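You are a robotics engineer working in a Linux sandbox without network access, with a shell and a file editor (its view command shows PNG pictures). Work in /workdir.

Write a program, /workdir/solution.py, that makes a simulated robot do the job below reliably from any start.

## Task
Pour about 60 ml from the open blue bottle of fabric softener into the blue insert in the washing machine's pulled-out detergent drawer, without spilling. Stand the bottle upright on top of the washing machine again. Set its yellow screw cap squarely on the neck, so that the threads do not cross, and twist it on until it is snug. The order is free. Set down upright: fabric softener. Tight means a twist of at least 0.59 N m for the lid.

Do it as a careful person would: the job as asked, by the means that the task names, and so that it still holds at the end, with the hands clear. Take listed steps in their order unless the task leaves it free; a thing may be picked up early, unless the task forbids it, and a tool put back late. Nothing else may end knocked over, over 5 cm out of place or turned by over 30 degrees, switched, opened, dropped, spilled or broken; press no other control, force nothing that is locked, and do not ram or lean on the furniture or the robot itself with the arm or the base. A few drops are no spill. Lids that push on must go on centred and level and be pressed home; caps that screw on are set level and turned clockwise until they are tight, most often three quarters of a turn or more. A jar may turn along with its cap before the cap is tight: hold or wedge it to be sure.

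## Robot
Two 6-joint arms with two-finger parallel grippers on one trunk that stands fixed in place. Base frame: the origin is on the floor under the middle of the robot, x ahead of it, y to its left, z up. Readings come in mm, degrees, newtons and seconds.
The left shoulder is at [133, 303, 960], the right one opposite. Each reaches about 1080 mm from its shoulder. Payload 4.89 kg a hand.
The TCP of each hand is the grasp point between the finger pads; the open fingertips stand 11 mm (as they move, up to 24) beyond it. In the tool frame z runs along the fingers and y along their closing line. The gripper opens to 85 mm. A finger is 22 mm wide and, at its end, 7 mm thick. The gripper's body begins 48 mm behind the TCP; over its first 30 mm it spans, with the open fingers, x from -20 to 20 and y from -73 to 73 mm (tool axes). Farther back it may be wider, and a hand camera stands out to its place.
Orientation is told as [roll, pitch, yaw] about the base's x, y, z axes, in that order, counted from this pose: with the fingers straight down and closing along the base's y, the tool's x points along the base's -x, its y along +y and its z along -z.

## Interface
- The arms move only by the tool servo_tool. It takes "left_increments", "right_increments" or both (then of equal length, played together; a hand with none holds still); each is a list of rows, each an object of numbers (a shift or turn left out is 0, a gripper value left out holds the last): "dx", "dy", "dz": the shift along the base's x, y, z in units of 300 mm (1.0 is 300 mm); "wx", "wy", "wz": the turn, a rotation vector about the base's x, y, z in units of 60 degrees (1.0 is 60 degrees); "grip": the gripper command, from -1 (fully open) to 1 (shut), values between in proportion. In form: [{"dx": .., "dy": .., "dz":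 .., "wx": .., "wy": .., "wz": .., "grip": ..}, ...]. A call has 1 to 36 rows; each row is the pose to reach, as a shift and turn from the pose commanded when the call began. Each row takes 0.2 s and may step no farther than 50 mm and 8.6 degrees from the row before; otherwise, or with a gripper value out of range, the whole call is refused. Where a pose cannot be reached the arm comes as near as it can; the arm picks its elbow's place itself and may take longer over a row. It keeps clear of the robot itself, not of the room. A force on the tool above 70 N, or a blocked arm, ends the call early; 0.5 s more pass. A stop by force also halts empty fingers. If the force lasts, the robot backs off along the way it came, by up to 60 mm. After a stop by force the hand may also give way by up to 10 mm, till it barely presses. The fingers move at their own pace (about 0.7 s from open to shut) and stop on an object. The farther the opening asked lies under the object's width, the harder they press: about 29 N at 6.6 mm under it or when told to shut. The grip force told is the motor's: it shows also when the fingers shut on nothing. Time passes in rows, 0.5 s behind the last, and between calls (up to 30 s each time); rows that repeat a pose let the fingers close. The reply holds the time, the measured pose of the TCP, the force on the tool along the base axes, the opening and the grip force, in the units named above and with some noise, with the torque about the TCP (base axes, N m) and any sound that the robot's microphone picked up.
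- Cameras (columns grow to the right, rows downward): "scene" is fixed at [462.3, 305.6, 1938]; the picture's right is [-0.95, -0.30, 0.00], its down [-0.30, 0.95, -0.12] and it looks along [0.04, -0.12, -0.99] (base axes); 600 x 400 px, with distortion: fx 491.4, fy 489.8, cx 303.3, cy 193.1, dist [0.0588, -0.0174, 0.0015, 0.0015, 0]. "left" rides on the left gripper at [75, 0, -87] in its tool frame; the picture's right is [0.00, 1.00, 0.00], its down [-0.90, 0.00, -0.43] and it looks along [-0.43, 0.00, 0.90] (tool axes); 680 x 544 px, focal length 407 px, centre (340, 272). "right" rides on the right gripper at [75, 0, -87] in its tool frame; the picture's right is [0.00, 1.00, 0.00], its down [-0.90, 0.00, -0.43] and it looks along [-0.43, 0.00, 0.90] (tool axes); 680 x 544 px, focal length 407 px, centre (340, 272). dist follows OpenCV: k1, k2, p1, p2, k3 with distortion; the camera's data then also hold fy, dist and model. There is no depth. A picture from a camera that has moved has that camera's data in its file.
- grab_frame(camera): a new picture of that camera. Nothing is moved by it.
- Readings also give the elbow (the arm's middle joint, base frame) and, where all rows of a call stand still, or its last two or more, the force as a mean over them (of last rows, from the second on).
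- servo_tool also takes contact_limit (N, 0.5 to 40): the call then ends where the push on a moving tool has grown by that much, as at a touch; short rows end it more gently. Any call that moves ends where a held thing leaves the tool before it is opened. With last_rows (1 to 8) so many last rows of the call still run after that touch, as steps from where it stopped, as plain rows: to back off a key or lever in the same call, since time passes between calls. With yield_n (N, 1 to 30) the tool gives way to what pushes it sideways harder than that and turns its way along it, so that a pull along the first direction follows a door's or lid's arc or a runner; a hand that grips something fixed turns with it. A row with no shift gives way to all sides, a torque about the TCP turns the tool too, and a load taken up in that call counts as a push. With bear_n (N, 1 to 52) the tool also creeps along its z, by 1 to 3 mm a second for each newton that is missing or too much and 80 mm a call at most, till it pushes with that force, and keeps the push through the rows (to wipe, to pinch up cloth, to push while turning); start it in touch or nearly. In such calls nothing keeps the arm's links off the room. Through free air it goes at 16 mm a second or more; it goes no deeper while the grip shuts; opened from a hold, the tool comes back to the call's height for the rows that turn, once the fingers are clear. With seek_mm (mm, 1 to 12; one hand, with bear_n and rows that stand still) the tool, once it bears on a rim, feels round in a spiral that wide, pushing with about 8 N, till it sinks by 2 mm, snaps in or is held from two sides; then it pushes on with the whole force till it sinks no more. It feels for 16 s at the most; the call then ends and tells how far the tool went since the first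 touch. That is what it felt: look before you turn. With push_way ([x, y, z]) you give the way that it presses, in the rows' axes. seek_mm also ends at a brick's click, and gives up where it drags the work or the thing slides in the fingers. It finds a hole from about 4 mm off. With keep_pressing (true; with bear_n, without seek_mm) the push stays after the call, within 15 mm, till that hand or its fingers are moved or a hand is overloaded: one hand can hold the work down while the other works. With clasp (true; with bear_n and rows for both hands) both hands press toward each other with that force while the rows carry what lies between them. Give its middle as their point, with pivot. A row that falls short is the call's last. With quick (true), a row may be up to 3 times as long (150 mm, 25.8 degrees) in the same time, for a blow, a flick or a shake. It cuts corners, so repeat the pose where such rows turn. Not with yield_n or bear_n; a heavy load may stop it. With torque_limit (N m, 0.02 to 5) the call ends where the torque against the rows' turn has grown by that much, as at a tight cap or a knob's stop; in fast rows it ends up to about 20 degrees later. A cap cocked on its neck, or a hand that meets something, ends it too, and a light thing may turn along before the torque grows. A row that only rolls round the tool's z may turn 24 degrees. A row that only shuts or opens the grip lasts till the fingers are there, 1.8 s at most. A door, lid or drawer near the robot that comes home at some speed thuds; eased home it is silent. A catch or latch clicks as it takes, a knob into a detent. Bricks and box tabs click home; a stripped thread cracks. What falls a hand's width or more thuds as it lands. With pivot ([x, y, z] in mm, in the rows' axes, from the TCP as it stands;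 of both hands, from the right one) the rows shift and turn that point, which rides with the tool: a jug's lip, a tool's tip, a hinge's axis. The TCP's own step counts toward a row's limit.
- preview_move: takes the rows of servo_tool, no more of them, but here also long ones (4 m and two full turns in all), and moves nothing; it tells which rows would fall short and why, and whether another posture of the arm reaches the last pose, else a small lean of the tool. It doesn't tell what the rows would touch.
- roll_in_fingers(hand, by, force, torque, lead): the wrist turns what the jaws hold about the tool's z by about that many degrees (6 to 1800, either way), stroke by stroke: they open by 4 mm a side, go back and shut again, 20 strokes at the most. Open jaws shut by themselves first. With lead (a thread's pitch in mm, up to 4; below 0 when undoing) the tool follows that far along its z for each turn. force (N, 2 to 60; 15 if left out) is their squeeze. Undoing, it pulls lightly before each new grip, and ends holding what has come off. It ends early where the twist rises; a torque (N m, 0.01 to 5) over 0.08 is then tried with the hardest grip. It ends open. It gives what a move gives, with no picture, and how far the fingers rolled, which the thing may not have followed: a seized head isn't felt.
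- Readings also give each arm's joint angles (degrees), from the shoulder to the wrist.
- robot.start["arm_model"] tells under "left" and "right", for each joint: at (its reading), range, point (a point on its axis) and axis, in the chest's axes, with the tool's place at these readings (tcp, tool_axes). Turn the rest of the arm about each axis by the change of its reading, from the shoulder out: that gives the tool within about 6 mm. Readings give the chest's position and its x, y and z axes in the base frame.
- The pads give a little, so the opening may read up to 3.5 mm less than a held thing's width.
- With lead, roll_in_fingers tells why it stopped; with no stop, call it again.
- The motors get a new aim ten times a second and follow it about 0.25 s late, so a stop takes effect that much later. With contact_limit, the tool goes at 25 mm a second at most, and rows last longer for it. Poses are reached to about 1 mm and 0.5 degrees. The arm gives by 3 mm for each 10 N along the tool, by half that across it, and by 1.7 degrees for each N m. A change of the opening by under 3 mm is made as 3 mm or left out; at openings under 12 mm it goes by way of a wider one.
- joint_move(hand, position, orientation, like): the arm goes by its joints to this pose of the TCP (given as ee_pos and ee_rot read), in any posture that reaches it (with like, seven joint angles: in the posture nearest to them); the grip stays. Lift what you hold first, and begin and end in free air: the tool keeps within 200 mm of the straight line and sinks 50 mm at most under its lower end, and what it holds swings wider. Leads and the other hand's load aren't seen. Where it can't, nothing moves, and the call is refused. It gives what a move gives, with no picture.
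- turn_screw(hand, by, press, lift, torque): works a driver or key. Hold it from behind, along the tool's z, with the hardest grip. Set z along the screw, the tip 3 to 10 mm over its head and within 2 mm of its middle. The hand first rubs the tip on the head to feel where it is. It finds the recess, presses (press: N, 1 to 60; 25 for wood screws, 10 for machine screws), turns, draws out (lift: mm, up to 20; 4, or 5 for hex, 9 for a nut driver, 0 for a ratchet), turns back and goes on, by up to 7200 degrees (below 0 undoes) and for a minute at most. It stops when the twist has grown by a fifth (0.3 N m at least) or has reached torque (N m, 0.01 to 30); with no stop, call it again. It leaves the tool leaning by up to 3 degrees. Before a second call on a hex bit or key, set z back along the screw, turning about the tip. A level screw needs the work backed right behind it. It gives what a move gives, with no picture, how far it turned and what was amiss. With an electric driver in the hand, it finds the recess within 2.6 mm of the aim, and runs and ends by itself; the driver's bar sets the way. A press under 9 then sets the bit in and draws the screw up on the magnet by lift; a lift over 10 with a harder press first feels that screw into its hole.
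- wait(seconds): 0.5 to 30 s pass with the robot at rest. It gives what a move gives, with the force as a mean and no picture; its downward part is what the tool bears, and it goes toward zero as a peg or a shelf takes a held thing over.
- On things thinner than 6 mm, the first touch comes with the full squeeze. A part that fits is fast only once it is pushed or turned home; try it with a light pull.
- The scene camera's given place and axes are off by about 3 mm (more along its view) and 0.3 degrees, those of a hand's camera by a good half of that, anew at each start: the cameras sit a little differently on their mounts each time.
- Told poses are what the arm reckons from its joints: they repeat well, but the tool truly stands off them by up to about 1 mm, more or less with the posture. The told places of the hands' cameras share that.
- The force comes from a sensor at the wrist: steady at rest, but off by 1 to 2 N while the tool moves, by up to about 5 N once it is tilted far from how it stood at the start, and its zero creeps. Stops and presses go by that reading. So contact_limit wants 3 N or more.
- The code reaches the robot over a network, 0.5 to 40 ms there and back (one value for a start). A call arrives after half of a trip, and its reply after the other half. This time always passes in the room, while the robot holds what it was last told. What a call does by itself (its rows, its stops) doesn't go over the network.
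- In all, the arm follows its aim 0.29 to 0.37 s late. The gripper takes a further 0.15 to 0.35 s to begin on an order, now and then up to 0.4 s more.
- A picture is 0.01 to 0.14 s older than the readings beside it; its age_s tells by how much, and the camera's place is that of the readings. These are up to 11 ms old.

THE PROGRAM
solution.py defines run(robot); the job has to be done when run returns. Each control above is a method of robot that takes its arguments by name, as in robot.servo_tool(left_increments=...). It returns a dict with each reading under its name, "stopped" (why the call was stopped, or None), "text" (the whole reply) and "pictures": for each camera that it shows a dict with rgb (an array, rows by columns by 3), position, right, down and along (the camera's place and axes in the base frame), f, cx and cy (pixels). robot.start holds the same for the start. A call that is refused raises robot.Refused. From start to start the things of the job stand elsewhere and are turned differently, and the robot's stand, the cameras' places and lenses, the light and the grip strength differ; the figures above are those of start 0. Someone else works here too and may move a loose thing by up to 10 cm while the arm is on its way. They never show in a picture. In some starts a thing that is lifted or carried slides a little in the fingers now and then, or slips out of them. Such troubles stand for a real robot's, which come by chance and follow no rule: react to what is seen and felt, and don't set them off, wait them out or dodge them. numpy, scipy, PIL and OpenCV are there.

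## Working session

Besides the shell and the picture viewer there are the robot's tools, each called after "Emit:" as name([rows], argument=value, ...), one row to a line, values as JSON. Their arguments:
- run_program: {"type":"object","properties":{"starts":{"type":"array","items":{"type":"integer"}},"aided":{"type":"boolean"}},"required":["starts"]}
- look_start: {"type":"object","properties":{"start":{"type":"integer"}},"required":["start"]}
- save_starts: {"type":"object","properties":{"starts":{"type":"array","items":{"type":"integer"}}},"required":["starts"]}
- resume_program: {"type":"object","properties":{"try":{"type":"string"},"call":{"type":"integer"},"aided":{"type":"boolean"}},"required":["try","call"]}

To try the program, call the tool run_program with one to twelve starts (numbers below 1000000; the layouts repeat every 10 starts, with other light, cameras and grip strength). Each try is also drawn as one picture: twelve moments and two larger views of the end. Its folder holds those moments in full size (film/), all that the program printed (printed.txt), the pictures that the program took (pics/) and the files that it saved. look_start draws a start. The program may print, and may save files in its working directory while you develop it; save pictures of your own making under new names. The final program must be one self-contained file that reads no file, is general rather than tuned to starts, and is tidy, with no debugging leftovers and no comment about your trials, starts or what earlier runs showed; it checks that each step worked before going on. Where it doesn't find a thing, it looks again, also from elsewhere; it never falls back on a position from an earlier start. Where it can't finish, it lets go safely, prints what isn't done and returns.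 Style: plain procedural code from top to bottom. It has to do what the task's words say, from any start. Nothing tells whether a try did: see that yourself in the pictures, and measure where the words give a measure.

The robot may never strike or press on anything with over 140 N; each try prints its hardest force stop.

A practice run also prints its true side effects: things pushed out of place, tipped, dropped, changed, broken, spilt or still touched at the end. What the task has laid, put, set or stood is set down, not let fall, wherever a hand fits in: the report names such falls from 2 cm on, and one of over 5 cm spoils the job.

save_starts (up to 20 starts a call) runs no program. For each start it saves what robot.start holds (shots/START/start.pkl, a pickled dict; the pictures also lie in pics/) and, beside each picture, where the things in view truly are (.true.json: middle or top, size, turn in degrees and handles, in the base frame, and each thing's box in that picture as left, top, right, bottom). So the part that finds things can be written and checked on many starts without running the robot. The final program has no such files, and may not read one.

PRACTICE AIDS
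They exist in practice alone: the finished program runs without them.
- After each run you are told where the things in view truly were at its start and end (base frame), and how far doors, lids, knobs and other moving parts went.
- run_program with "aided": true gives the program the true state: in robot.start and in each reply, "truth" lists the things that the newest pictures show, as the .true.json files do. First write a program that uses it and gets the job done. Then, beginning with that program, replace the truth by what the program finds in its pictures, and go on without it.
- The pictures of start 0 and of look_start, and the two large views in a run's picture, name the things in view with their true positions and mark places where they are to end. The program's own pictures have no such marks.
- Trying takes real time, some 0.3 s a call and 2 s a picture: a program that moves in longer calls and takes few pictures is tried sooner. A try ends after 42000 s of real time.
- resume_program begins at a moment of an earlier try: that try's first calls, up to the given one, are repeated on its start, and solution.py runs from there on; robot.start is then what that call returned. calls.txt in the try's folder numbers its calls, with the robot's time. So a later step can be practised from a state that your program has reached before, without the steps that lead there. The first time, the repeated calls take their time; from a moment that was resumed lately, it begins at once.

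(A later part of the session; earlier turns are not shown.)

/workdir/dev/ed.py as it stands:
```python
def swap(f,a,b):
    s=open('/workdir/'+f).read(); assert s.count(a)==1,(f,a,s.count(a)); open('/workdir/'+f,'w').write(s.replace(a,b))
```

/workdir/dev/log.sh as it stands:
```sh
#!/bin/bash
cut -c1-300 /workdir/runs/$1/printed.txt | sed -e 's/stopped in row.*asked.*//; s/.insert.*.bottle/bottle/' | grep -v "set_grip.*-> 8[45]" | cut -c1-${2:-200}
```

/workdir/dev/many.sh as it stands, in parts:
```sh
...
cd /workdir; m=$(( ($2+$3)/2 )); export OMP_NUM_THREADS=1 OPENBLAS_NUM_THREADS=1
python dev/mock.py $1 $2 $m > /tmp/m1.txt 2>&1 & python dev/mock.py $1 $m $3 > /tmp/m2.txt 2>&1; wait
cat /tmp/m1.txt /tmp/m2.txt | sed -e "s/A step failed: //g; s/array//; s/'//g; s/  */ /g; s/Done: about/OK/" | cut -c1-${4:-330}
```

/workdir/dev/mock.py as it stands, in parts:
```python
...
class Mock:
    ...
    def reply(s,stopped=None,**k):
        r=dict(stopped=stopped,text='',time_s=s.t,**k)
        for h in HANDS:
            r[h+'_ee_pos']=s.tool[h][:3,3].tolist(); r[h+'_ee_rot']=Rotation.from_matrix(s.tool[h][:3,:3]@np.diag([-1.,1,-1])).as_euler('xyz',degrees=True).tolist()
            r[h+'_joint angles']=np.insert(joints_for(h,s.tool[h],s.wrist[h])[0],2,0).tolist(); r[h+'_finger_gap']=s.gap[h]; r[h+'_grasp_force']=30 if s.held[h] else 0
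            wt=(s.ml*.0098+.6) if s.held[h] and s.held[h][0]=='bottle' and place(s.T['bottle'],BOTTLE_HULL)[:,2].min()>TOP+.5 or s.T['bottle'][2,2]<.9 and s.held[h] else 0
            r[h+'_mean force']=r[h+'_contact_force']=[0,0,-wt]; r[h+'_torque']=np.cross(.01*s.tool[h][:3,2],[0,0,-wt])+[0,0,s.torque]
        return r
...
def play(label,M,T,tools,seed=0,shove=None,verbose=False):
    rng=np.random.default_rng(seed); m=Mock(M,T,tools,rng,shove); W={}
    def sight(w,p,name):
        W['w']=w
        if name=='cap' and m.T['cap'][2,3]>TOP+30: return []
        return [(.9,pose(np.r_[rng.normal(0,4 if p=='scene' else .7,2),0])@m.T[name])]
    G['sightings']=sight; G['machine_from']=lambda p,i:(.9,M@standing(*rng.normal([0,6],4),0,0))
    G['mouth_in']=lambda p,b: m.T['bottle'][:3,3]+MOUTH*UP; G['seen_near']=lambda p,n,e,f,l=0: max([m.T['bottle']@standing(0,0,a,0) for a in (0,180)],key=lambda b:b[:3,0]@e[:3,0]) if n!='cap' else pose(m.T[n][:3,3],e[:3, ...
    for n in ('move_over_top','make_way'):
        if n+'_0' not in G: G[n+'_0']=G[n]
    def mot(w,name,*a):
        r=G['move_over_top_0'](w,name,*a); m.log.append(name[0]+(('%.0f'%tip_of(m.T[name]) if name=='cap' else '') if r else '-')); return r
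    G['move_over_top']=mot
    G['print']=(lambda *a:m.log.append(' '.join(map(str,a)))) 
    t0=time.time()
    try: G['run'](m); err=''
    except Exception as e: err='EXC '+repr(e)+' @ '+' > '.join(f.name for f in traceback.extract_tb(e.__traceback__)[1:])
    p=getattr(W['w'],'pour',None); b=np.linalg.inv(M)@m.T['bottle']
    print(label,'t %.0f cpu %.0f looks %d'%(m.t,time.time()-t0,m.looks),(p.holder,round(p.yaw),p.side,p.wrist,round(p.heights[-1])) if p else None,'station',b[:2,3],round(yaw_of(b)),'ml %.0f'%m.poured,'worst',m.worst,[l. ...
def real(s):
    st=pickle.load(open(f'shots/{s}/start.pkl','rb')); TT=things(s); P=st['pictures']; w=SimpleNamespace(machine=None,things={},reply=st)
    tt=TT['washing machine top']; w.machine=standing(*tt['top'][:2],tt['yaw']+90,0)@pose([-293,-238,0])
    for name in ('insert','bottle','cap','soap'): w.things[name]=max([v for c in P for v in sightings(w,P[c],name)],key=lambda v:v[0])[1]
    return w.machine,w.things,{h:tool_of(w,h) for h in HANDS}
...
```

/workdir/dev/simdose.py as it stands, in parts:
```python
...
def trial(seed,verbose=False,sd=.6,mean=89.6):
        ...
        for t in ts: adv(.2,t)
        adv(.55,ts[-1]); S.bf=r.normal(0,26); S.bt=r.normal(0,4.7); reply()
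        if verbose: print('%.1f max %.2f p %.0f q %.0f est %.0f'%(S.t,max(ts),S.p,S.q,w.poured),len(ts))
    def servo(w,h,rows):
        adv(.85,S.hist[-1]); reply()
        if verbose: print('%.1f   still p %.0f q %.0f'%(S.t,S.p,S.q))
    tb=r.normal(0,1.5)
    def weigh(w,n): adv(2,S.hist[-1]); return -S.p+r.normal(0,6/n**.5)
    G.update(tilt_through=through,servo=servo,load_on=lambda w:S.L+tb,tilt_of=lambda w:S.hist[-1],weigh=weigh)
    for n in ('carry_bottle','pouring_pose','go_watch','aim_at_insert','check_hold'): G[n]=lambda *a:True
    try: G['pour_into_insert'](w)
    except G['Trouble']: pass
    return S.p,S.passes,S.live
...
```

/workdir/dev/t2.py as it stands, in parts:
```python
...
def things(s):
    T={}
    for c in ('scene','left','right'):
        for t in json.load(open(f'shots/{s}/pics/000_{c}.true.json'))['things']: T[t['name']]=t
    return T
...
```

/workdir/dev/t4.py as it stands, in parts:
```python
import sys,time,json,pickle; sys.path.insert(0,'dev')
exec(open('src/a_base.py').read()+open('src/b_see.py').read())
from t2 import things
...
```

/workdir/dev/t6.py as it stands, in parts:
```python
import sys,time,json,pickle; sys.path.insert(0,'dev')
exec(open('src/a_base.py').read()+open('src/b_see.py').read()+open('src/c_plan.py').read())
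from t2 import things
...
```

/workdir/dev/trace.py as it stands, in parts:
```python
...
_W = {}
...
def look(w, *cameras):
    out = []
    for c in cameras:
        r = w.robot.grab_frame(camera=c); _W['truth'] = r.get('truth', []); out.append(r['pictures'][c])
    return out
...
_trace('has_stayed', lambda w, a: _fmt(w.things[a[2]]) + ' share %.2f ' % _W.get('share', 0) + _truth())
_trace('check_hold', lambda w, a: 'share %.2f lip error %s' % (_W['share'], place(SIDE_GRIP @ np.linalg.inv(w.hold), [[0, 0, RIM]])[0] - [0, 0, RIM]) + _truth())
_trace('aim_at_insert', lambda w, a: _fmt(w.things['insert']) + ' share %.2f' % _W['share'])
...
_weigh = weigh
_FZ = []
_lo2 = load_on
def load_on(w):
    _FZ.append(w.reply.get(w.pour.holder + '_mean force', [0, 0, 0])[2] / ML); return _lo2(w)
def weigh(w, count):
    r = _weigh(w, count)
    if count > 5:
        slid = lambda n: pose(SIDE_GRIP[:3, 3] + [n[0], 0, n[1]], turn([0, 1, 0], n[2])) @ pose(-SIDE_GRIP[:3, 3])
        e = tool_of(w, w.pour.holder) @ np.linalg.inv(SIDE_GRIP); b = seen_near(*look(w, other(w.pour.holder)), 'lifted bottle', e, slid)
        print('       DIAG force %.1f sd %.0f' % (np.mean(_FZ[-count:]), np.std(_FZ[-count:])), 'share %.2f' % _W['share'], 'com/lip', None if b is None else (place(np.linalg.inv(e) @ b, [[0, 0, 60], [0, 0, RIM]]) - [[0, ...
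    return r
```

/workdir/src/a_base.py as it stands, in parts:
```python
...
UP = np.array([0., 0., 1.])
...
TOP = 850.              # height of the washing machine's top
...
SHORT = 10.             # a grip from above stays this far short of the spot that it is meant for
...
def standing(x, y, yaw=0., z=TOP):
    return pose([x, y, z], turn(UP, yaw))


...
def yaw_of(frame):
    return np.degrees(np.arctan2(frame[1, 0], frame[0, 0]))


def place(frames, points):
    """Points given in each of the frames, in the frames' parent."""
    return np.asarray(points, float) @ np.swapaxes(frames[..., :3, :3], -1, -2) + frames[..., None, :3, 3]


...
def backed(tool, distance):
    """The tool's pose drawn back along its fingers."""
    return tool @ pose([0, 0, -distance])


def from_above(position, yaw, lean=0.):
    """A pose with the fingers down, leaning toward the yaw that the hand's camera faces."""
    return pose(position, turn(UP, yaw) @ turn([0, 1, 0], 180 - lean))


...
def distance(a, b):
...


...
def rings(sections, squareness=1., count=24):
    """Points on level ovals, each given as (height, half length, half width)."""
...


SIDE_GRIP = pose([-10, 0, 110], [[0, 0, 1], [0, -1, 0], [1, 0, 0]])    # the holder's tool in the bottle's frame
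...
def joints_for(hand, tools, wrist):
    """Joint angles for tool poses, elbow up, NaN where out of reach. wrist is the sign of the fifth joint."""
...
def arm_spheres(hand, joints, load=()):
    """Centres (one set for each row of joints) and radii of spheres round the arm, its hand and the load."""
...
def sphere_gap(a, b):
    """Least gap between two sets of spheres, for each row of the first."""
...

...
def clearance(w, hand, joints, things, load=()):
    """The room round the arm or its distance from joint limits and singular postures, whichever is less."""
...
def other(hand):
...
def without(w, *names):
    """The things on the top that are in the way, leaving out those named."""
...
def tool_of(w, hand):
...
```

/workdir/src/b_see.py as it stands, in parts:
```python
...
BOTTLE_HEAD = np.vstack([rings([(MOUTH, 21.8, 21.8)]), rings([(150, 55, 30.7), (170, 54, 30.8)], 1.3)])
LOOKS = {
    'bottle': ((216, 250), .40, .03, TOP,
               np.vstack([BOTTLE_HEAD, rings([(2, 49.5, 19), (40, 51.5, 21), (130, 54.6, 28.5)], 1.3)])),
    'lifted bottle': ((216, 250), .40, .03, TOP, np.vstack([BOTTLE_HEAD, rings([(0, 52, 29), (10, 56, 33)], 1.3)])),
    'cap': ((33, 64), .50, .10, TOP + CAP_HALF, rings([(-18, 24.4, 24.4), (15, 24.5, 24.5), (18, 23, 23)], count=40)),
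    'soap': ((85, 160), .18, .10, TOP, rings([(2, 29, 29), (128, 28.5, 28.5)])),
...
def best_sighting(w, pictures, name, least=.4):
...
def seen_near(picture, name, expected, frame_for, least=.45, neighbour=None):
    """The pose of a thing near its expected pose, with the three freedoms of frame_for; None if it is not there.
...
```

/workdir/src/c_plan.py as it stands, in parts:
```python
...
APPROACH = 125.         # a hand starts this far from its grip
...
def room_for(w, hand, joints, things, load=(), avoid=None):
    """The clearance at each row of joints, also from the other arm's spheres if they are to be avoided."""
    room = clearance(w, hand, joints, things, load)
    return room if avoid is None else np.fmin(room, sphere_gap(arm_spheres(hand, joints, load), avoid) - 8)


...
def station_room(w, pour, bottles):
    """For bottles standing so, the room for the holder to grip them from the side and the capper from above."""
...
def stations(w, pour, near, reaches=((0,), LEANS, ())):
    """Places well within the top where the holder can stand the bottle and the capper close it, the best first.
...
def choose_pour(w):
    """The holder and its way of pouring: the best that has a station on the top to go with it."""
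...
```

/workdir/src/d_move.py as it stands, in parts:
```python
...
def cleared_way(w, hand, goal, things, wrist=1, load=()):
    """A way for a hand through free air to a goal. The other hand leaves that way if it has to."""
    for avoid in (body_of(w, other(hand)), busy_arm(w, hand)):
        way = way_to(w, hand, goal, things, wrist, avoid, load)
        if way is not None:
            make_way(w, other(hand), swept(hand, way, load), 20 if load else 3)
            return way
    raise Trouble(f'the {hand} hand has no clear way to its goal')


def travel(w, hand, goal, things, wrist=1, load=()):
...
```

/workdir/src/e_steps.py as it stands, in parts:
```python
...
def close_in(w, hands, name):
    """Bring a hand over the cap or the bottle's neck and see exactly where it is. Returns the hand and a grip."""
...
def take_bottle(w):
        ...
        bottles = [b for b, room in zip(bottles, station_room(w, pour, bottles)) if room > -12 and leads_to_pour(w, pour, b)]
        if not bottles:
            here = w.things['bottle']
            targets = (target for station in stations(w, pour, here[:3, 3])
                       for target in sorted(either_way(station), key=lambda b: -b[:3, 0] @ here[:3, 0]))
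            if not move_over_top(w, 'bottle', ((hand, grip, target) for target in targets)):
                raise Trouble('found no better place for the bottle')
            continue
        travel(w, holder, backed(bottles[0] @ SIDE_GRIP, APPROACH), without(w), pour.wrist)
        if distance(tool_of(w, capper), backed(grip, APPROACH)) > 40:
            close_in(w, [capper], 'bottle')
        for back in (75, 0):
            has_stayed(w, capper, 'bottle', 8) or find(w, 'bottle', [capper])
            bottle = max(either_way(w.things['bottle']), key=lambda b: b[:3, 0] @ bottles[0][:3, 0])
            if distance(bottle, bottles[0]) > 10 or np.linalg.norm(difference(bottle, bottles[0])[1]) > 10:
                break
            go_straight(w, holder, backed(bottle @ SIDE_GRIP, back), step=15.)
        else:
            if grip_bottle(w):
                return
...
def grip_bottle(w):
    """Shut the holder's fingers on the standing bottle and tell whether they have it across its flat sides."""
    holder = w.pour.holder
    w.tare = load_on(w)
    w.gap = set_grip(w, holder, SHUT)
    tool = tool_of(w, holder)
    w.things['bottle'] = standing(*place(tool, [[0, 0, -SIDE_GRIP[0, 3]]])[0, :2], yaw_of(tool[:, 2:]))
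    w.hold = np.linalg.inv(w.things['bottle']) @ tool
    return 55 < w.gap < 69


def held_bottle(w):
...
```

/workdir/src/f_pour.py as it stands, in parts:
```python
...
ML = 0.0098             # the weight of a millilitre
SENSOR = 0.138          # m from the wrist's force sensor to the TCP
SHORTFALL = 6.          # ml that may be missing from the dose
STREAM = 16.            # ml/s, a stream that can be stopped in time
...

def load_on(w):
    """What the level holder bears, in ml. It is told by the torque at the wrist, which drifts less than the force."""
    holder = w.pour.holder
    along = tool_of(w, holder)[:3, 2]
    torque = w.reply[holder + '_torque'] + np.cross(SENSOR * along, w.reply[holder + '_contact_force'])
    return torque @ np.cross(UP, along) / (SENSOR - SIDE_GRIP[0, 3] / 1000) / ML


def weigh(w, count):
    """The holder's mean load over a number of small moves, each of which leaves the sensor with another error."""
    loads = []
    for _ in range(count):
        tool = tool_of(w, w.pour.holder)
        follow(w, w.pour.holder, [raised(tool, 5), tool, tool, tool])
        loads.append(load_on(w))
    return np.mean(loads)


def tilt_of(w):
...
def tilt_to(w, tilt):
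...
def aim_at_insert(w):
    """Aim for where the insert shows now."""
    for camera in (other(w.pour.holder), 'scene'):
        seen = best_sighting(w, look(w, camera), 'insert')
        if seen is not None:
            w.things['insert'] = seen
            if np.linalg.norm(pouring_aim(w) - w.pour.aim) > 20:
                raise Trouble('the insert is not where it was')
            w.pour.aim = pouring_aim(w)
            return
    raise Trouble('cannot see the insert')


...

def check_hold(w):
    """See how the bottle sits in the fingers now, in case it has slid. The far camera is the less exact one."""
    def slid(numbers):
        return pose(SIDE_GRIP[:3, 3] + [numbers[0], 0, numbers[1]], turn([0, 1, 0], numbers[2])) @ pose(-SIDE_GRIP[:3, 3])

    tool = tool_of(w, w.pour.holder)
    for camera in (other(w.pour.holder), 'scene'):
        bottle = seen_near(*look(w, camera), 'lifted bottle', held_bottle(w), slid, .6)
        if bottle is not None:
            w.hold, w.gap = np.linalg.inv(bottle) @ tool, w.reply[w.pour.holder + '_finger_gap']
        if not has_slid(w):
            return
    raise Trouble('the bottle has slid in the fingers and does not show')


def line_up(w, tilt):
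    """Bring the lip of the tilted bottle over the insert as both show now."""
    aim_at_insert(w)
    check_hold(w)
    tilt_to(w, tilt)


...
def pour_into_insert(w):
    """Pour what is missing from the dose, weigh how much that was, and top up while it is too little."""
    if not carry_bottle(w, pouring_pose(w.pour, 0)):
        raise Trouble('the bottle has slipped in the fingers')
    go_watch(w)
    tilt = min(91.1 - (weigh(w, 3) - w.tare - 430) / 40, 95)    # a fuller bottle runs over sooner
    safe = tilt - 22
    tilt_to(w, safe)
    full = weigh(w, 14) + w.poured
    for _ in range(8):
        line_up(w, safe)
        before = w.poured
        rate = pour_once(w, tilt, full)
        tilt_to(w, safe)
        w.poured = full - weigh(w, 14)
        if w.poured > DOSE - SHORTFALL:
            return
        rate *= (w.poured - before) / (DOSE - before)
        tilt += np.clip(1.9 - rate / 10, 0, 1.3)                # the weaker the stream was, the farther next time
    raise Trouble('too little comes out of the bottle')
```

```bash
cd /workdir; cat > /tmp/e.py <<'E'
import sys; sys.path.insert(0,'dev')
from ed import swap
swap('src/b_see.py',"""((216, 250), .40, .03, TOP, np.vstack([BOTTLE_HEAD, rings([(0, 52, 29), (10, 56, 33)], 1.3)]))""","""((212, 250), .20, .12, TOP, np.vstack([BOTTLE_HEAD, rings([(6, 50, 25), (18, 55, 32)], 1.5)]))""")
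f='src/f_pour.py'
swap(f,'''SENSOR = 0.138          # m from the wrist's force sensor to the TCP
SHORTFALL = 6. ''','''SENSOR = 138.           # from the wrist's force sensor to the TCP
BALANCE = 80.           # the tilted bottle's centre of mass lies about this far from its foot
SHORTFALL = 5. ''')
swap(f,'''def load_on(w):
    """What the level holder bears, in ml. It is told by the torque at the wrist, which drifts less than the force."""
    holder = w.pour.holder
    along = tool_of(w, holder)[:3, 2]
    torque = w.reply[holder + '_torque'] + np.cross(SENSOR * along, w.reply[holder + '_contact_force'])
    return torque @ np.cross(UP, along) / (SENSOR - SIDE_GRIP[0, 3] / 1000) / ML
''','''def moment_on(w):
    """The moment in N mm that bends the level holder's wrist down."""
    holder = w.pour.holder
    along = tool_of(w, holder)[:3, 2]
    moment = 1000 * np.array(w.reply[holder + '_torque']) + np.cross(SENSOR * along, w.reply[holder + '_contact_force'])
    return moment @ np.cross(UP, along)


def lever_of(hold):
    return SENSOR + place(np.linalg.inv(hold), [[0, 0, BALANCE]])[0, 2]


def load_on(w):
    """What the holder bears, in ml. It is told by the moment at the wrist, which drifts less than the force."""
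    return (moment_on(w) - w.tare) / w.lever / ML
''')
swap(f,'''    """Aim for where the insert shows now."""
    for camera in (other(w.pour.holder), 'scene'):
        seen = best_sighting(w, look(w, camera), 'insert')
''','''    """Aim for where the insert shows now."""
    bottle = place(held_bottle(w), LOOKS['lifted bottle'][4])
    for camera in (other(w.pour.holder), 'scene'):
        seen = seen_near(*look(w, camera), 'insert', w.things['insert'], lambda n: standing(*n, 0), .45, bottle)
''')
swap(f,'''def check_hold(w):
    """See how the bottle sits in the fingers now, in case it has slid. The far camera is the less exact one."""''','''def check_hold(w, play=2.):
    """See how the bottle sits in the fingers now. Its lever is taken anew if it has slid by more than the play."""''')
swap(f,'''    tool = tool_of(w, w.pour.holder)
    for camera in (other(w.pour.holder), 'scene'):
        bottle = seen_near(*look(w, camera), 'lifted bottle', held_bottle(w), slid, .6)
        if bottle is not None:
            w.hold, w.gap = np.linalg.inv(bottle) @ tool, w.reply[w.pour.holder + '_finger_gap']
''','''    tool, insert = tool_of(w, w.pour.holder), place(w.things['insert'], LOOKS['insert'][4])
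    for camera in (other(w.pour.holder), 'scene'):
        bottle = seen_near(*look(w, camera), 'lifted bottle', held_bottle(w), slid, .6, insert)
        if bottle is not None:
            w.hold, w.gap = np.linalg.inv(bottle) @ tool, w.reply[w.pour.holder + '_finger_gap']
            if camera != 'scene' and abs(lever_of(w.hold) - w.lever) > play:    # the far camera is too coarse for this
                w.lever = lever_of(w.hold)
''')
swap(f,'''def line_up(w, tilt):
    """Bring the lip of the tilted bottle over the insert as both show now."""
    aim_at_insert(w)
    check_hold(w)
''','''def line_up(w, tilt):
    """Bring the lip of the tilted bottle over the insert as both show now."""
    aim_at_insert(w)
    check_hold(w)
''')
swap(f,'''(weigh(w, 3) - w.tare - 430) / 40, 95)    # a''','''(weigh(w, 3) - 430) / 40, 95)             # a''')
swap(f,'''    tilt_to(w, safe)
    full = weigh(w, 14) + w.poured
''','''    tilt_to(w, safe)
    line_up(w, safe)
    check_hold(w, play=0)
    full = weigh(w, 18) + w.poured
''')
swap(f,'''        tilt_to(w, safe)
        w.poured = full''','''        tilt_to(w, safe)
        check_hold(w)
        w.poured = full''')
swap('src/e_steps.py','w.tare = load_on(w)','w.tare, w.lever = moment_on(w), lever_of(SIDE_GRIP)')
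swap('dev/simdose.py',"return -S.p+r.normal(0,6/n**.5)","return 455-S.p+r.normal(0,9/n**.5)")
swap('dev/simdose.py',"lambda w:S.L+tb","lambda w:455+S.L+tb")
swap('dev/simdose.py',"lambda *a:True","lambda *a,**k:True")
swap('dev/mock.py',"lambda p,n,e,f,l=0: max(","lambda p,n,e,f,l=0,nb=None: m.T['insert'] if n=='insert' else max(")
s=open('dev/trace.py').read(); i=s.index("    if count > 5:")
s=s[:i]+"    if count > 5: print('       DIAG force %.1f sd %.0f, torque sd %.1f' % (np.mean(_FZ[-count:]), np.std(_FZ[-count:]), np.std(_WW[-count:])), np.round(_WW[-count:]))\n    return r\n"
s=s.replace("_FZ = []","_FZ = []; _WW = []").replace("/ ML); return _lo2(w)","/ ML); _WW.append(_lo2(w)); return _WW[-1]")
s=s.replace("'share %.2f lip error %s' % (_W['share'],","'share %.2f lever %.1f used %.1f lip error %s' % (_W['share'], lever_of(w.hold), w.lever,")
open('dev/trace.py','w').write(s)
E
python /tmp/e.py; python dev/simdose.py; dev/many.sh real 0 40 260
```

```text
88.6 mean 62.7 sd 5.9 [48. 52. 54. 58. 62. 67. 73. 77. 90.] [  0 152 186  62] live 7.2
89.1 mean 62.0 sd 5.4 [49. 51. 54. 58. 62. 65. 70. 78. 83.] [  0  88 233  79] live 8.7
89.6 mean 62.0 sd 5.0 [48. 51. 54. 58. 62. 65. 71. 75. 78.] [  0  21 242 122  15] live 10.7
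90.1 mean 61.9 sd 5.2 [48. 52. 54. 58. 62. 66. 71. 74. 78.] [  0   3 163 177  56   1] live 13.0
90.6 mean 62.9 sd 5.4 [49. 51. 55. 59. 62. 66. 72. 76. 85.] [  0   0  54 236 108   2] live 15.6
92 mean 62.7 sd 5.2 [51. 52. 54. 59. 62. 66. 72. 75. 85.] [  0   0   0  34 253 102  11] live 22.6
0 t 281 cpu 5 looks 23 (right, 60, 1, -1, 868) station [214. 231.] 60 ml 57 worst (-5.8, left, servo, ([ 357., 434., 1251.]), 1) [b, OK 57 ml] 
1 t 252 cpu 6 looks 21 (right, 45, 1, -1, 868) station [212. 199.] 45 ml 57 worst (-6.1, left, servo, ([ 429., 408., 1258.]), 1) [OK 57 ml] 
2 t 369 cpu 12 looks 31 (right, 30, 1, -1, 868) station [293. 127.] 45 ml 62 worst (-12.0, right, servo, ([515., 222., 960.]), 263) [c-, cannot stand the cap upright within reach., c0, OK 62 ml] 
3 t 278 cpu 6 looks 23 (right, 30, 1, -1, 868) station [209. 195.] -150 ml 68 worst (-0.0, right, servo, ([597., 262., 960.]), 275) [b, OK 68 ml] 
4 t 307 cpu 6 looks 26 (right, 30, 1, -1, 868) station [251. 192.] -150 ml 57 worst (-2.7, left, servo, ([847., 228., 878.]), 233) [b, OK 57 ml] 
5 t 295 cpu 6 looks 26 (right, 45, 1, -1, 868) station [247. 201.] -135 ml 58 worst (-0.0, right, servo, ([587., 266., 960.]), 292) [b, OK 57 ml] 
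6 t 278 cpu 5 looks 23 (right, 30, 1, -1, 868) station [216. 199.] 30 ml 57 worst (-10.7, right, servo, ([ 573., -127., 876.]), 146) [b, OK 57 ml] 
7 t 284 cpu 5 looks 23 (left, -45, 1, -1, 884) station [295. 196.] -180 ml 58 worst (-0.0, left, servo, ([637., -45., 960.]), 281) [b, OK 58 ml] 
8 t 265 cpu 4 looks 23 (right, 150, -1, 1, 884) station [ 94. 130.] -30 ml 61 worst (-2.1, right, servo, ([ 332., -118., 890.]), 138) [b, OK 61 ml] 
9 t 300 cpu 6 looks 26 (right, 45, 1, -1, 868) station [211. 232.] -135 ml 57 worst (-16.1, left, servo, ([ 441., 423., 1276.]), 1) [b, OK 57 ml] 
10 t 301 cpu 6 looks 26 (right, 60, 1, -1, 868) station [213. 236.] 60 ml 57 worst (-5.0, left, servo, ([ 373., 424., 1254.]), 1) [b, OK 57 ml] 
11 t 255 cpu 5 looks 21 (right, 45, 1, -1, 868) station [250. 201.] 45 ml 67 worst (-0.0, right, servo, ([590., 266., 960.]), 252) [OK 67 ml] 
12 t 323 cpu 12 looks 31 (right, 60, 1, -1, 868) station [285. 163.] 60 ml 62 worst (-6.4, right, servo, ([589., -73., 876.]), 66) [c-, cannot stand the cap upright within reach., c0, OK 62 ml] 
13 t 303 cpu 6 looks 26 (right, 30, 1, -1, 868) station [210. 196.] -150 ml 57 worst (-0.0, right, servo, ([598., 263., 960.]), 299) [b, OK 57 ml] 
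14 t 307 cpu 6 looks 26 (right, 45, 1, -1, 868) station [252. 202.] 45 ml 57 worst (-5.2, right, servo, ([ 611., -124., 877.]), 100) [b, OK 57 ml] 
15 t 249 cpu 5 looks 21 (right, 45, 1, -1, 868) station [213. 192.] 45 ml 56 worst (-0.0, right, servo, ([553., 257., 960.]), 245) [OK 56 ml] 
16 t 272 cpu 6 looks 23 (right, 60, 1, -1, 876) station [209. 228.] 60 ml 56 worst (-2.3, right, servo, ([636., -73., 883.]), 143) [b, OK 57 ml] 
17 t 309 cpu 5 looks 26 (left, -45, 1, -1, 868) station [287. 197.] -180 ml 57 worst (-3.7, left, servo, ([ 203., -208., 876.]), 98) [b, OK 57 ml] 
18 t 262 cpu 5 looks 23 (right, 165, -1, 1, 876) station [ 92. 132.] -30 ml 59 worst (-6.4, right, servo, ([ 366., -132., 884.]), 111) [b, OK 59 ml] 
19 t 277 cpu 6 looks 23 (right, 45, 1, -1, 868) station [248. 201.] 45 ml 59 worst (-0.0, right, servo, ([588., 265., 960.]), 273) [b, OK 59 ml] 
20 t 279 cpu 5 looks 24 (right, 60, 1, -1, 868) station [206. 230.] -120 ml 62 worst (-6.1, left, servo, ([ 358., 434., 1251.]), 1) [b, OK 61 ml] 
21 t 254 cpu 6 looks 22 (right, 45, 1, -1, 868) station [246. 197.] 45 ml 55 worst (-6.1, left, servo, ([ 429., 409., 1258.]), 1) [OK 55 ml] 
22 t 254 cpu 6 looks 21 (right, 30, 1, -1, 868) station [255. 197.] 30 ml 60 worst (-6.7, right, servo, ([ 527., -132., 877.]), 68) [OK 60 ml] 
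23 t 273 cpu 5 looks 24 (right, 45, 1, -1, 868) station [252. 201.] -135 ml 56 worst (-4.0, right, servo, ([ 629., -126., 876.]), 145) [b, OK 57 ml] 
24 t 278 cpu 6 looks 24 (right, 45, 1, -1, 868) station [245. 202.] -135 ml 61 worst (-5.2, right, servo, ([ 610., -124., 878.]), 93) [b, OK 60 ml] 
25 t 276 cpu 6 looks 24 (right, 45, 1, -1, 868) station [248. 171.] -135 ml 66 worst (-0.0, right, servo, ([588., 236., 960.]), 272) [b, OK 67 ml] 
26 t 277 cpu 6 looks 24 (right, 15, 1, -1, 868) station [249. 203.] 30 ml 58 worst (-5.9, right, servo, ([ 533., -141., 876.]), 123) [b, OK 58 ml] 
27 t 286 cpu 5 looks 24 (left, -45, 1, -1, 884) station [254. 196.] -180 ml 56 worst (-0.0, left, servo, ([608., -16., 960.]), 283) [b, OK 56 ml] 
28 t 302 cpu 5 looks 27 (right, 150, -1, 1, 884) station [ 85. 128.] -30 ml 57 worst (-0.7, right, servo, ([ 331., -118., 891.]), 92) [b, OK 57 ml] 
29 t 277 cpu 5 looks 24 (right, 45, 1, -1, 868) station [210. 236.] -135 ml 68 worst (-16.5, left, servo, ([ 441., 423., 1276.]), 1) [b, OK 68 ml] 
30 t 309 cpu 6 looks 26 (right, 60, 1, -1, 868) station [216. 234.] 60 ml 67 worst (-5.2, left, servo, ([ 395., 416., 1249.]), 1) [b, c0, OK 67 ml] 
31 t 277 cpu 6 looks 25 (right, 45, 1, -1, 868) station [211. 203.] 45 ml 56 worst (-0.0, right, servo, ([551., 268., 960.]), 273) [OK 56 ml] 
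32 t 348 cpu 23 looks 32 (right, 60, 1, -1, 876) station [371. 117.] 60 ml 69 worst (-1.1, left, servo, ([ 709., 216., 1099.]), 229) [c-, cannot stand the cap upright within reach., c0, OK 69 ml] 
33 t 273 cpu 5 looks 23 (right, 45, 1, -1, 868) station [212. 205.] -135 ml 59 worst (-3.4, right, servo, ([ 624., -127., 878.]), 89) [b, OK 58 ml] 
34 t 314 cpu 6 looks 26 (right, 30, 1, -1, 868) station [211. 199.] -150 ml 67 worst (-3.3, left, servo, ([ 374., 420., 1262.]), 1) [b, c0, OK 67 ml] 
35 t 256 cpu 6 looks 22 (right, 45, 1, -1, 868) station [210. 200.] 45 ml 61 worst (-0.0, right, servo, ([550., 265., 960.]), 252) [OK 60 ml] 
36 t 306 cpu 6 looks 26 (right, 15, 1, -1, 876) station [210. 194.] 30 ml 68 worst (-1.4, right, servo, ([ 533., -142., 885.]), 124) [b, c0, OK 68 ml] 
37 t 286 cpu 5 looks 24 (left, -45, 1, -1, 868) station [284. 200.] -180 ml 56 worst (-6.1, left, servo, ([ 203., -208., 877.]), 153) [b, OK 56 ml] 
38 t 262 cpu 5 looks 24 (right, 150, -1, 1, 884) station [ 94. 126.] -30 ml 58 worst (-0.0, right, servo, ([399., 193., 960.]), 259) [b, OK 58 ml] 
39 t 278 cpu 6 looks 24 (right, 45, 1, -1, 868) station [218. 232.] 45 ml 58 worst (-0.0, right, servo, ([558., 296., 960.]), 274) [b, OK 57 ml] 
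```

```bash
cd /workdir; cat > /tmp/e.py <<'E'
import sys; sys.path.insert(0,'dev')
from ed import swap
swap('src/c_plan.py','avoid) - 8)','avoid))')
swap('src/d_move.py','20 if load else 3)','20 if load else -4)')
swap('src/e_steps.py','''        travel(w, holder, backed(bottles[0] @ SIDE_GRIP, APPROACH), without(w), pour.wrist)
        if distance(tool_of(w, capper), backed(grip, APPROACH)) > 40:
            close_in(w, [capper], 'bottle')
''','''        ready = backed(bottles[0] @ SIDE_GRIP, APPROACH)
        travel(w, holder, ready, without(w), pour.wrist)
        if distance(tool_of(w, capper), backed(grip, APPROACH)) > 40:
            close_in(w, [capper], 'bottle')
        if distance(tool_of(w, holder), ready) > 10:
            continue
''')
swap('src/f_pour.py','SHORTFALL = 5. ','SHORTFALL = 5.5')
E
python /tmp/e.py; dev/many.sh real 0 40 260 | grep -v "\[\(b, \)\?\(c0, \)\?OK"; echo; dev/many.sh fake 0 48 260
```

```text
2 t 361 cpu 13 looks 31 (right, 30, 1, -1, 868) station [293. 127.] 45 ml 62 worst (-12.0, right, servo, ([515., 222., 960.]), 258) [c-, cannot stand the cap upright within reach., c0, OK 62 ml] 
12 t 320 cpu 14 looks 31 (right, 60, 1, -1, 868) station [285. 199.] 60 ml 62 worst (-6.4, right, servo, ([589., -73., 876.]), 67) [c-, cannot stand the cap upright within reach., c0, OK 62 ml] 
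32 t 348 cpu 25 looks 32 (right, 60, 1, -1, 876) station [331. 117.] 60 ml 69 worst (-4.2, left, servo, ([530., 188., 917.]), 273) [c-, cannot stand the cap upright within reach., c0, OK 69 ml] 

(0, (-247, -72, 0)) t 271 cpu 5 looks 23 (right, 150, -1, 1, 884) station [134. 123.] -30 ml 57 worst (-0.0, right, servo, ([389., 190., 960.]), 267) [b, OK 57 ml] 
(1, (-297, -72, 0)) t 266 cpu 5 looks 23 (right, 150, -1, 1, 876) station [ 92. 127.] 150 ml 57 worst (-2.8, right, servo, ([ 332., -130., 885.]), 135) [b, OK 57 ml] 
(2, (-347, -72, 0)) t 278 cpu 6 looks 23 (right, 30, 1, -1, 868) station [213. 235.] 30 ml 62 worst (-0.0, right, servo, ([551., 302., 960.]), 274) [b, OK 62 ml] 
(3, (-397, -72, 0)) t 280 cpu 6 looks 23 (right, 30, 1, -1, 868) station [209. 195.] 30 ml 68 worst (-0.0, right, servo, ([597., 262., 960.]), 276) [b, OK 67 ml] 
(4, (-447, -72, 0)) t 339 cpu 13 looks 33 (right, 45, 1, -1, 892) station [290. 192.] 60 ml 54 worst (-12.0, right, servo, ([611., 213., 960.]), 239) [b, c-, cannot stand the cap upright within reach., c0, OK 55 ml] 
(5, (-347, -172, 0)) t 291 cpu 5 looks 26 (right, 30, 1, -1, 868) station [207. 165.] -150 ml 58 worst (-4.6, right, servo, ([526., -35., 877.]), 89) [b, OK 58 ml] 
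(6, (-250, -270, 45)) t 279 cpu 5 looks 23 (left, -30, 1, -1, 868) station [216. 163.] 15 ml 57 worst (-7.0, left, servo, ([ 315., -236., 877.]), 147) [b, OK 57 ml] 
(7, (-197, -222, 45)) t 284 cpu 5 looks 23 (left, -45, 1, -1, 868) station [295. 196.] -180 ml 58 worst (-2.5, left, servo, ([ 202., -214., 877.]), 151) [b, OK 58 ml] 
(8, (-150, -290, 45)) t 290 cpu 6 looks 23 (left, -45, 1, -1, 868) station [294. 130.] 0 ml 61 worst (-10.9, left, servo, ([ 223., -126., 875.]), 99) [b, OK 61 ml] 
(9, (100, -420, 90)) t 285 cpu 4 looks 26 (left, 210, 1, 1, 869) station [131. 124.] 135 ml 57 worst (-0.0, left, servo, ([551., -24., 960.]), 282) [b, OK 56 ml] 
(10, (200, -470, 90)) t 294 cpu 5 looks 26 (left, 210, 1, 1, 868) station [173. 128.] -30 ml 57 worst (-0.0, left, servo, ([603., 35., 960.]), 290) [b, OK 57 ml] 
(11, (300, -420, 90)) t 268 cpu 5 looks 23 (left, 195, 1, 1, 876) station [290. 129.] -45 ml 67 worst (-0.0, left, servo, ([556., 17., 960.]), 265) [b, OK 67 ml] 
(12, (-247, -72, 0)) t 273 cpu 4 looks 24 (right, 150, -1, 1, 868) station [125. 126.] -30 ml 62 worst (-0.3, left, servo, ([ 602., 209., 1060.]), 204) [b, OK 62 ml] 
(13, (-297, -72, 0)) t 290 cpu 4 looks 27 (right, 150, -1, 1, 884) station [ 90. 124.] 150 ml 57 worst (-0.6, left, servo, ([ 400., 406., 1229.]), 2) [b, OK 57 ml] 
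(14, (-347, -72, 0)) t 298 cpu 6 looks 27 (right, 15, 1, -1, 876) station [252. 202.] -150 ml 57 worst (-7.0, right, servo, ([ 487., -132., 884.]), 172) [b, OK 58 ml] 
(15, (-397, -72, 0)) t 273 cpu 6 looks 24 (right, 60, 1, -1, 876) station [213. 192.] 60 ml 56 worst (-0.0, right, servo, ([605., 256., 960.]), 269) [b, OK 57 ml] 
(16, (-447, -72, 0)) t 292 cpu 12 looks 26 (right, 60, 1, -1, 876) station [169. 156.] 60 ml 56 worst (-1.0, right, servo, ([690., -72., 886.]), 142) [b, c0, OK 57 ml] 
(17, (-347, -172, 0)) t 278 cpu 4 looks 25 (right, 60, 1, -1, 868) station [207. 197.] 60 ml 57 worst (-4.0, right, servo, ([589., 36., 875.]), 154) [OK 57 ml] 
(18, (-250, -270, 45)) t 258 cpu 4 looks 22 (left, -30, 1, -1, 868) station [212. 168.] 15 ml 59 worst (-2.0, left, servo, ([ 310., -240., 877.]), 72) [OK 59 ml] 
(19, (-197, -222, 45)) t 261 cpu 5 looks 22 (left, -45, 1, -1, 876) station [288. 201.] 0 ml 59 worst (-2.1, left, servo, ([ 208., -209., 883.]), 106) [OK 59 ml] 
(20, (-150, -290, 45)) t 285 cpu 5 looks 24 (left, -30, 1, -1, 868) station [286. 122.] -165 ml 62 worst (-0.0, left, servo, ([591., -12., 960.]), 281) [b, OK 62 ml] 
(21, (100, -420, 90)) t 264 cpu 4 looks 23 (left, 210, 1, 1, 876) station [126. 125.] -45 ml 55 worst (-0.0, left, servo, ([552., -19., 960.]), 260) [b, OK 55 ml] 
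(22, (200, -470, 90)) t 274 cpu 4 looks 24 (left, 210, 1, 1, 868) station [175. 125.] 150 ml 60 worst (-0.0, left, servo, ([600., 34., 960.]), 270) [b, OK 59 ml] 
(23, (300, -420, 90)) t 270 cpu 5 looks 24 (left, 195, 1, 1, 876) station [292. 129.] -45 ml 56 worst (-2.3, right, servo, ([ 533., -89., 1080.]), 190) [b, OK 56 ml] 
(24, (-247, -72, 0)) t 292 cpu 5 looks 26 (right, 150, -1, 1, 868) station [125. 130.] 150 ml 61 worst (-1.4, right, servo, ([ 282., -138., 878.]), 82) [b, c0, OK 61 ml] 
(25, (-297, -72, 0)) t 298 cpu 5 looks 26 (right, 150, -1, 1, 868) station [ 88. 135.] 150 ml 69 worst (-0.3, left, servo, ([ 607., 203., 1096.]), 229) [b, c0, OK 69 ml] 
(26, (-347, -72, 0)) t 303 cpu 6 looks 26 (right, 15, 1, -1, 868) station [249. 203.] -150 ml 58 worst (-4.7, right, servo, ([ 486., -145., 877.]), 147) [b, c0, OK 57 ml] 
(27, (-397, -72, 0)) t 280 cpu 6 looks 24 (right, 30, 1, -1, 884) station [214. 196.] 30 ml 56 worst (-0.0, right, servo, ([603., 263., 960.]), 276) [c0, OK 56 ml] 
(28, (-447, -72, 0)) t 382 cpu 6 looks 36 (right, 60, 1, -1, 868) station [284. 199.] 60 ml 57 worst (-7.3, right, servo, ([703., 181., 894.]), 254) [b, cannot reach the cap., c0, OK 56 ml] 
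(29, (-347, -172, 0)) t 254 cpu 5 looks 22 (right, 45, 1, -1, 868) station [210. 164.] 45 ml 68 worst (-3.1, right, servo, ([562., -27., 877.]), 97) [OK 69 ml] 
(30, (-250, -270, 45)) t 280 cpu 5 looks 24 (left, -30, 1, -1, 868) station [256. 162.] -165 ml 67 worst (-0.0, left, servo, ([655., -47., 960.]), 277) [b, OK 68 ml] 
(31, (-197, -222, 45)) t 286 cpu 10 looks 24 (left, -45, 1, -1, 884) station [291. 203.] 0 ml 55 worst (-0.6, left, servo, ([ 219., -195., 892.]), 102) [b, OK 55 ml] 
(32, (-150, -290, 45)) t 278 cpu 5 looks 23 (left, -45, 1, -1, 868) station [292. 154.] 0 ml 69 worst (-0.0, left, servo, ([619., 8., 960.]), 275) [b, OK 69 ml] 
(33, (100, -420, 90)) t 281 cpu 4 looks 24 (left, 210, 1, 1, 868) station [132. 133.] 135 ml 59 worst (-0.0, left, servo, ([560., -25., 960.]), 277) [b, OK 59 ml] 
(34, (200, -470, 90)) t 268 cpu 5 looks 24 (left, 210, 1, 1, 868) station [171. 127.] 150 ml 67 worst (-0.0, left, servo, ([602., 37., 960.]), 264) [b, OK 67 ml] 
(35, (300, -420, 90)) t 269 cpu 5 looks 24 (left, 195, 1, 1, 876) station [210. 128.] 135 ml 61 worst (-0.0, left, servo, ([555., 97., 960.]), 265) [b, OK 61 ml] 
(36, (-247, -72, 0)) t 271 cpu 4 looks 23 (right, 150, -1, 1, 868) station [130. 122.] 150 ml 68 worst (-0.0, right, servo, ([386., 189., 960.]), 268) [b, OK 68 ml] 
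(37, (-297, -72, 0)) t 272 cpu 4 looks 23 (right, 150, -1, 1, 876) station [ 84. 128.] 150 ml 56 worst (-7.3, right, servo, ([ 331., -122., 883.]), 110) [b, OK 56 ml] 
(38, (-347, -72, 0)) t 277 cpu 6 looks 23 (right, 15, 1, -1, 868) station [254. 198.] 30 ml 58 worst (-3.5, right, servo, ([ 486., -144., 875.]), 127) [b, OK 58 ml] 
(39, (-397, -72, 0)) t 250 cpu 5 looks 21 (right, 30, 1, -1, 876) station [218. 232.] 30 ml 58 worst (-1.8, right, servo, ([ 578., -129., 884.]), 99) [OK 58 ml] 
(40, (-447, -72, 0)) t 273 cpu 6 looks 23 (right, 30, 1, -1, 884) station [216. 194.] 30 ml 56 worst (-0.0, right, servo, ([654., 261., 960.]), 270) [b, OK 56 ml] 
(41, (-347, -172, 0)) t 299 cpu 5 looks 26 (right, 60, 1, -1, 868) station [245. 193.] 60 ml 57 worst (-3.0, right, servo, ([589., 36., 877.]), 149) [b, OK 57 ml] 
(42, (-250, -270, 45)) t 281 cpu 5 looks 23 (left, -30, 1, -1, 884) station [249. 162.] -165 ml 55 worst (-0.0, left, servo, ([649., -42., 960.]), 278) [b, OK 55 ml] 
(43, (-197, -222, 45)) t 270 cpu 5 looks 23 (left, -45, 1, -1, 884) station [291. 195.] 180 ml 57 worst (-0.0, left, servo, ([633., -43., 960.]), 266) [b, OK 57 ml] 
(44, (-150, -290, 45)) t 271 cpu 5 looks 23 (left, -45, 1, -1, 868) station [286. 128.] 180 ml 67 worst (-0.0, left, servo, ([596., -6., 960.]), 268) [b, OK 67 ml] 
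(45, (100, -420, 90)) t 263 cpu 4 looks 23 (left, 210, 1, 1, 868) station [133. 122.] 135 ml 56 worst (-0.0, left, servo, ([550., -26., 960.]), 259) [b, OK 56 ml] 
(46, (200, -470, 90)) t 263 cpu 4 looks 23 (left, 210, 1, 1, 869) station [168. 126.] 150 ml 55 worst (-0.0, left, servo, ([601., 40., 960.]), 259) [b, OK 55 ml] 
(47, (300, -420, 90)) t 269 cpu 5 looks 23 (left, 195, 1, 1, 876) station [288. 125.] -45 ml 56 worst (-2.3, right, servo, ([ 532., -84., 1080.]), 189) [b, OK 56 ml] 
```

```bash
cd /workdir; cat > /tmp/d.py <<'E'
import sys; sys.path.insert(0,'dev'); sys.argv=['x']
from mock import *
M,T,tools=real(2)
w=SimpleNamespace(machine=M,things=T); print({k:(np.linalg.inv(M)@v)[:2,3] for k,v in T.items()},M[:2,3])
pour=choose_pour(w); print(pour.yaw)
for st in list(islice(stations(w,pour,place(M,[[290,240,TOP]])[0],[(0,)]),6)):
    holder=arm_spheres('right',joints_for('right',st@SIDE_GRIP,pour.wrist))
    print('station',(np.linalg.inv(M)@st)[:2,3],yaw_of(st),station_room(w,pour,st[None]))
    for yaw in range(0,360,15):
        g=backed(from_above(T['cap'][:3,3],yaw),SHORT); q=joints_for('left',[g,backed(g,APPROACH)],1)
        a=clearance(w,'left',q,dict(soap=T['soap'],bottle=st)); b=sphere_gap(arm_spheres('left',q),holder)
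        if a.min()>-5: print('  ',yaw,a,b,clearance(w,'left',q,{}),clearance(w,'left',q,dict(soap=T['soap'])))
E
python /tmp/d.py
```

```text
{'insert': array([108., -58.]), 'bottle': array([150., 116.]), 'cap': array([457., 144.]), 'soap': array([440., 236.])} [347.  72.]
15.0
```

```bash
cd /workdir; sed -i 's/,\[(0,)\]),6)/),4)/' /tmp/d.py; python /tmp/d.py; dev/log.sh 034_start42 150 | grep -v "still\|weigh"
```

```text
{'insert': array([108., -58.]), 'bottle': array([150., 116.]), 'cap': array([457., 144.]), 'soap': array([440., 236.])} [347.  72.]
15.0
station [290. 192.] 29.999999999999996 [30.]
station [250. 192.] 29.999999999999996 [30.]
   60 [-3. 17.] [58. 80.] [ 11. 109.] [-3. 17.]
   150 [-2. 10.] [58. 80.] [11. 44.] [-2. 10.]
   330 [-2. 10.] [58. 80.] [ 11. 109.] [-2. 10.]
station [290. 156.] 29.999999999999996 [30.]
station [250. 156.] 29.999999999999996 [30.]
   60 [-3. 17.] [ 82. 102.] [ 11. 109.] [-3. 17.]
   150 [-2. 10.] [ 82. 102.] [11. 44.] [-2. 10.]
   330 [-2. 10.] [ 82. 102.] [ 11. 109.] [-2. 10.]
   0.0 survey  -> None {bottle': '<[490.2 187.5 850. ] yaw 88>', 'cap': '<[788.9 220.6 868. ] yaw 0>', 'soap': '<[784.6 310.6 850. ] yaw -4>'}
   0.0 choose_pour  -> right yaw 152 side -1 wrist 1 aim [453.8  10.4] lip 884 
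  11.5 has_stayed ['left', 'bottle'] -> True <[494.  193.1 850. ] yaw 82> share 0.81 
  14.3 has_stayed ['left', 'bottle'] -> True <[493.9 193.2 850. ] yaw 82> share 0.81 
  19.6 set_grip ['left'] -> 42.000 39.0
  28.7   servo left {'contact_limit': 4} p [513.3, 187.3, 1104.5] F [0.5, 0.0, -2.6] gap 42.0 | 
  32.7 move_over_top ['bottle'] -> True 
  35.8 has_stayed ['left', 'bottle'] -> True <[510.9 188.  850. ] yaw -43> share 0.84 
  40.8 has_stayed ['left', 'bottle'] -> True <[511. 188. 850.] yaw -43> share 0.81 
  42.7 has_stayed ['left', 'bottle'] -> True <[511.2 187.9 850. ] yaw -43> share 0.81 
  47.2 set_grip ['right'] -> 61.200 38.4
  47.2 take_bottle  -> None 
  62.8 carry_bottle  -> True 
  79.0 aim_at_insert  -> None <[462.7  11.8 741. ] yaw 34> share 0.31
  79.0 check_hold  -> None share 0.84 lip error [-0.7  0.1  1.7]
 108.0 follow_stream  -> 0.000 tilt 90.87 poured 14.2
 109.3 pour_once  -> 0.000 asked 91.12 poured 21.2 real 95572
 136.9 follow_stream  -> 18.359 tilt 92.07 poured 39.4
 138.6 pour_once  -> 18.359 asked 92.42 poured 60.0 real 95901
 161.7 pour_into_insert  -> None 
 183.1 carry_bottle  -> True 
 187.1   servo right {'contact_limit': 4} p [519.0, 182.9, 960.6] F [0.3, -0.1, 0.5] gap 60.8 | 
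 188.4 stand_bottle  -> None 
 191.5 set_grip ['right'] -> 61.200 39.1
 201.3 has_stayed ['left', 'cap'] -> True <[797.3 218.8 868. ] yaw 0> share 0.81 
 204.7 has_stayed ['left', 'cap'] -> True <[797.7 218.7 868. ] yaw 0> share 0.78 
 210.3 set_grip ['left'] -> 49.200 39.0
 215.9   servo left {'contact_limit': 4} p [822.0, 193.7, 878.3] F [0.3, 0.1, 1.7] gap 49.2 | 
 219.7 move_over_top ['cap'] -> True 
 223.0 has_stayed ['left', 'cap'] -> True <[822.6 199.  868. ] yaw 0> share 0.53 
 224.8 has_stayed ['left', 'cap'] -> True <[823.5 198.8 868. ] yaw 0> share 0.69 
 230.2 set_grip ['left'] -> 49.600 38.4
 232.5 cap_in_hand  -> <[823.5 200.4 988.4] yaw -0> share 0.91 
 232.5 take_cap  -> <[823.5 200.4 988.4] yaw -0> 
 236.8 cap_in_hand  -> <[ 547.3  178.4 1166.8] yaw -15> share 0.97 
 244.8   servo left {'bear_n': 8} p [509.9, 188.0, 1141.0] F [0.08, 0.28, 6.28] gap 49.6 | 
 244.8 cap_in_hand  -> <[ 510.1  188.6 1127.6] yaw -15> share 0.97 
 248.5   servo left {'bear_n': 8, 'seek_mm': 4} p [511.0, 187.9, 1111.8] F [0.84, -0.34, 2.37] gap 49.6 | the left tool went since the first touch: [1
 248.5 cap_in_hand  -> <[ 511.5  189.1 1098.3] yaw -15> share 1.00 
 248.5 seat_cap  -> True mouth [ 510.2  188.6 1087. ]
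 281.6 set_grip ['left'] -> 48.800 39.5
 286.7 tighten_cap  -> True ([-0.12, -0.14, 0.76], [-0.1, -0.19, -0.69], [513.6, 188.2, 1110.8])
Done: about 53 ml poured, and the bottle stands closed on the machine.
```

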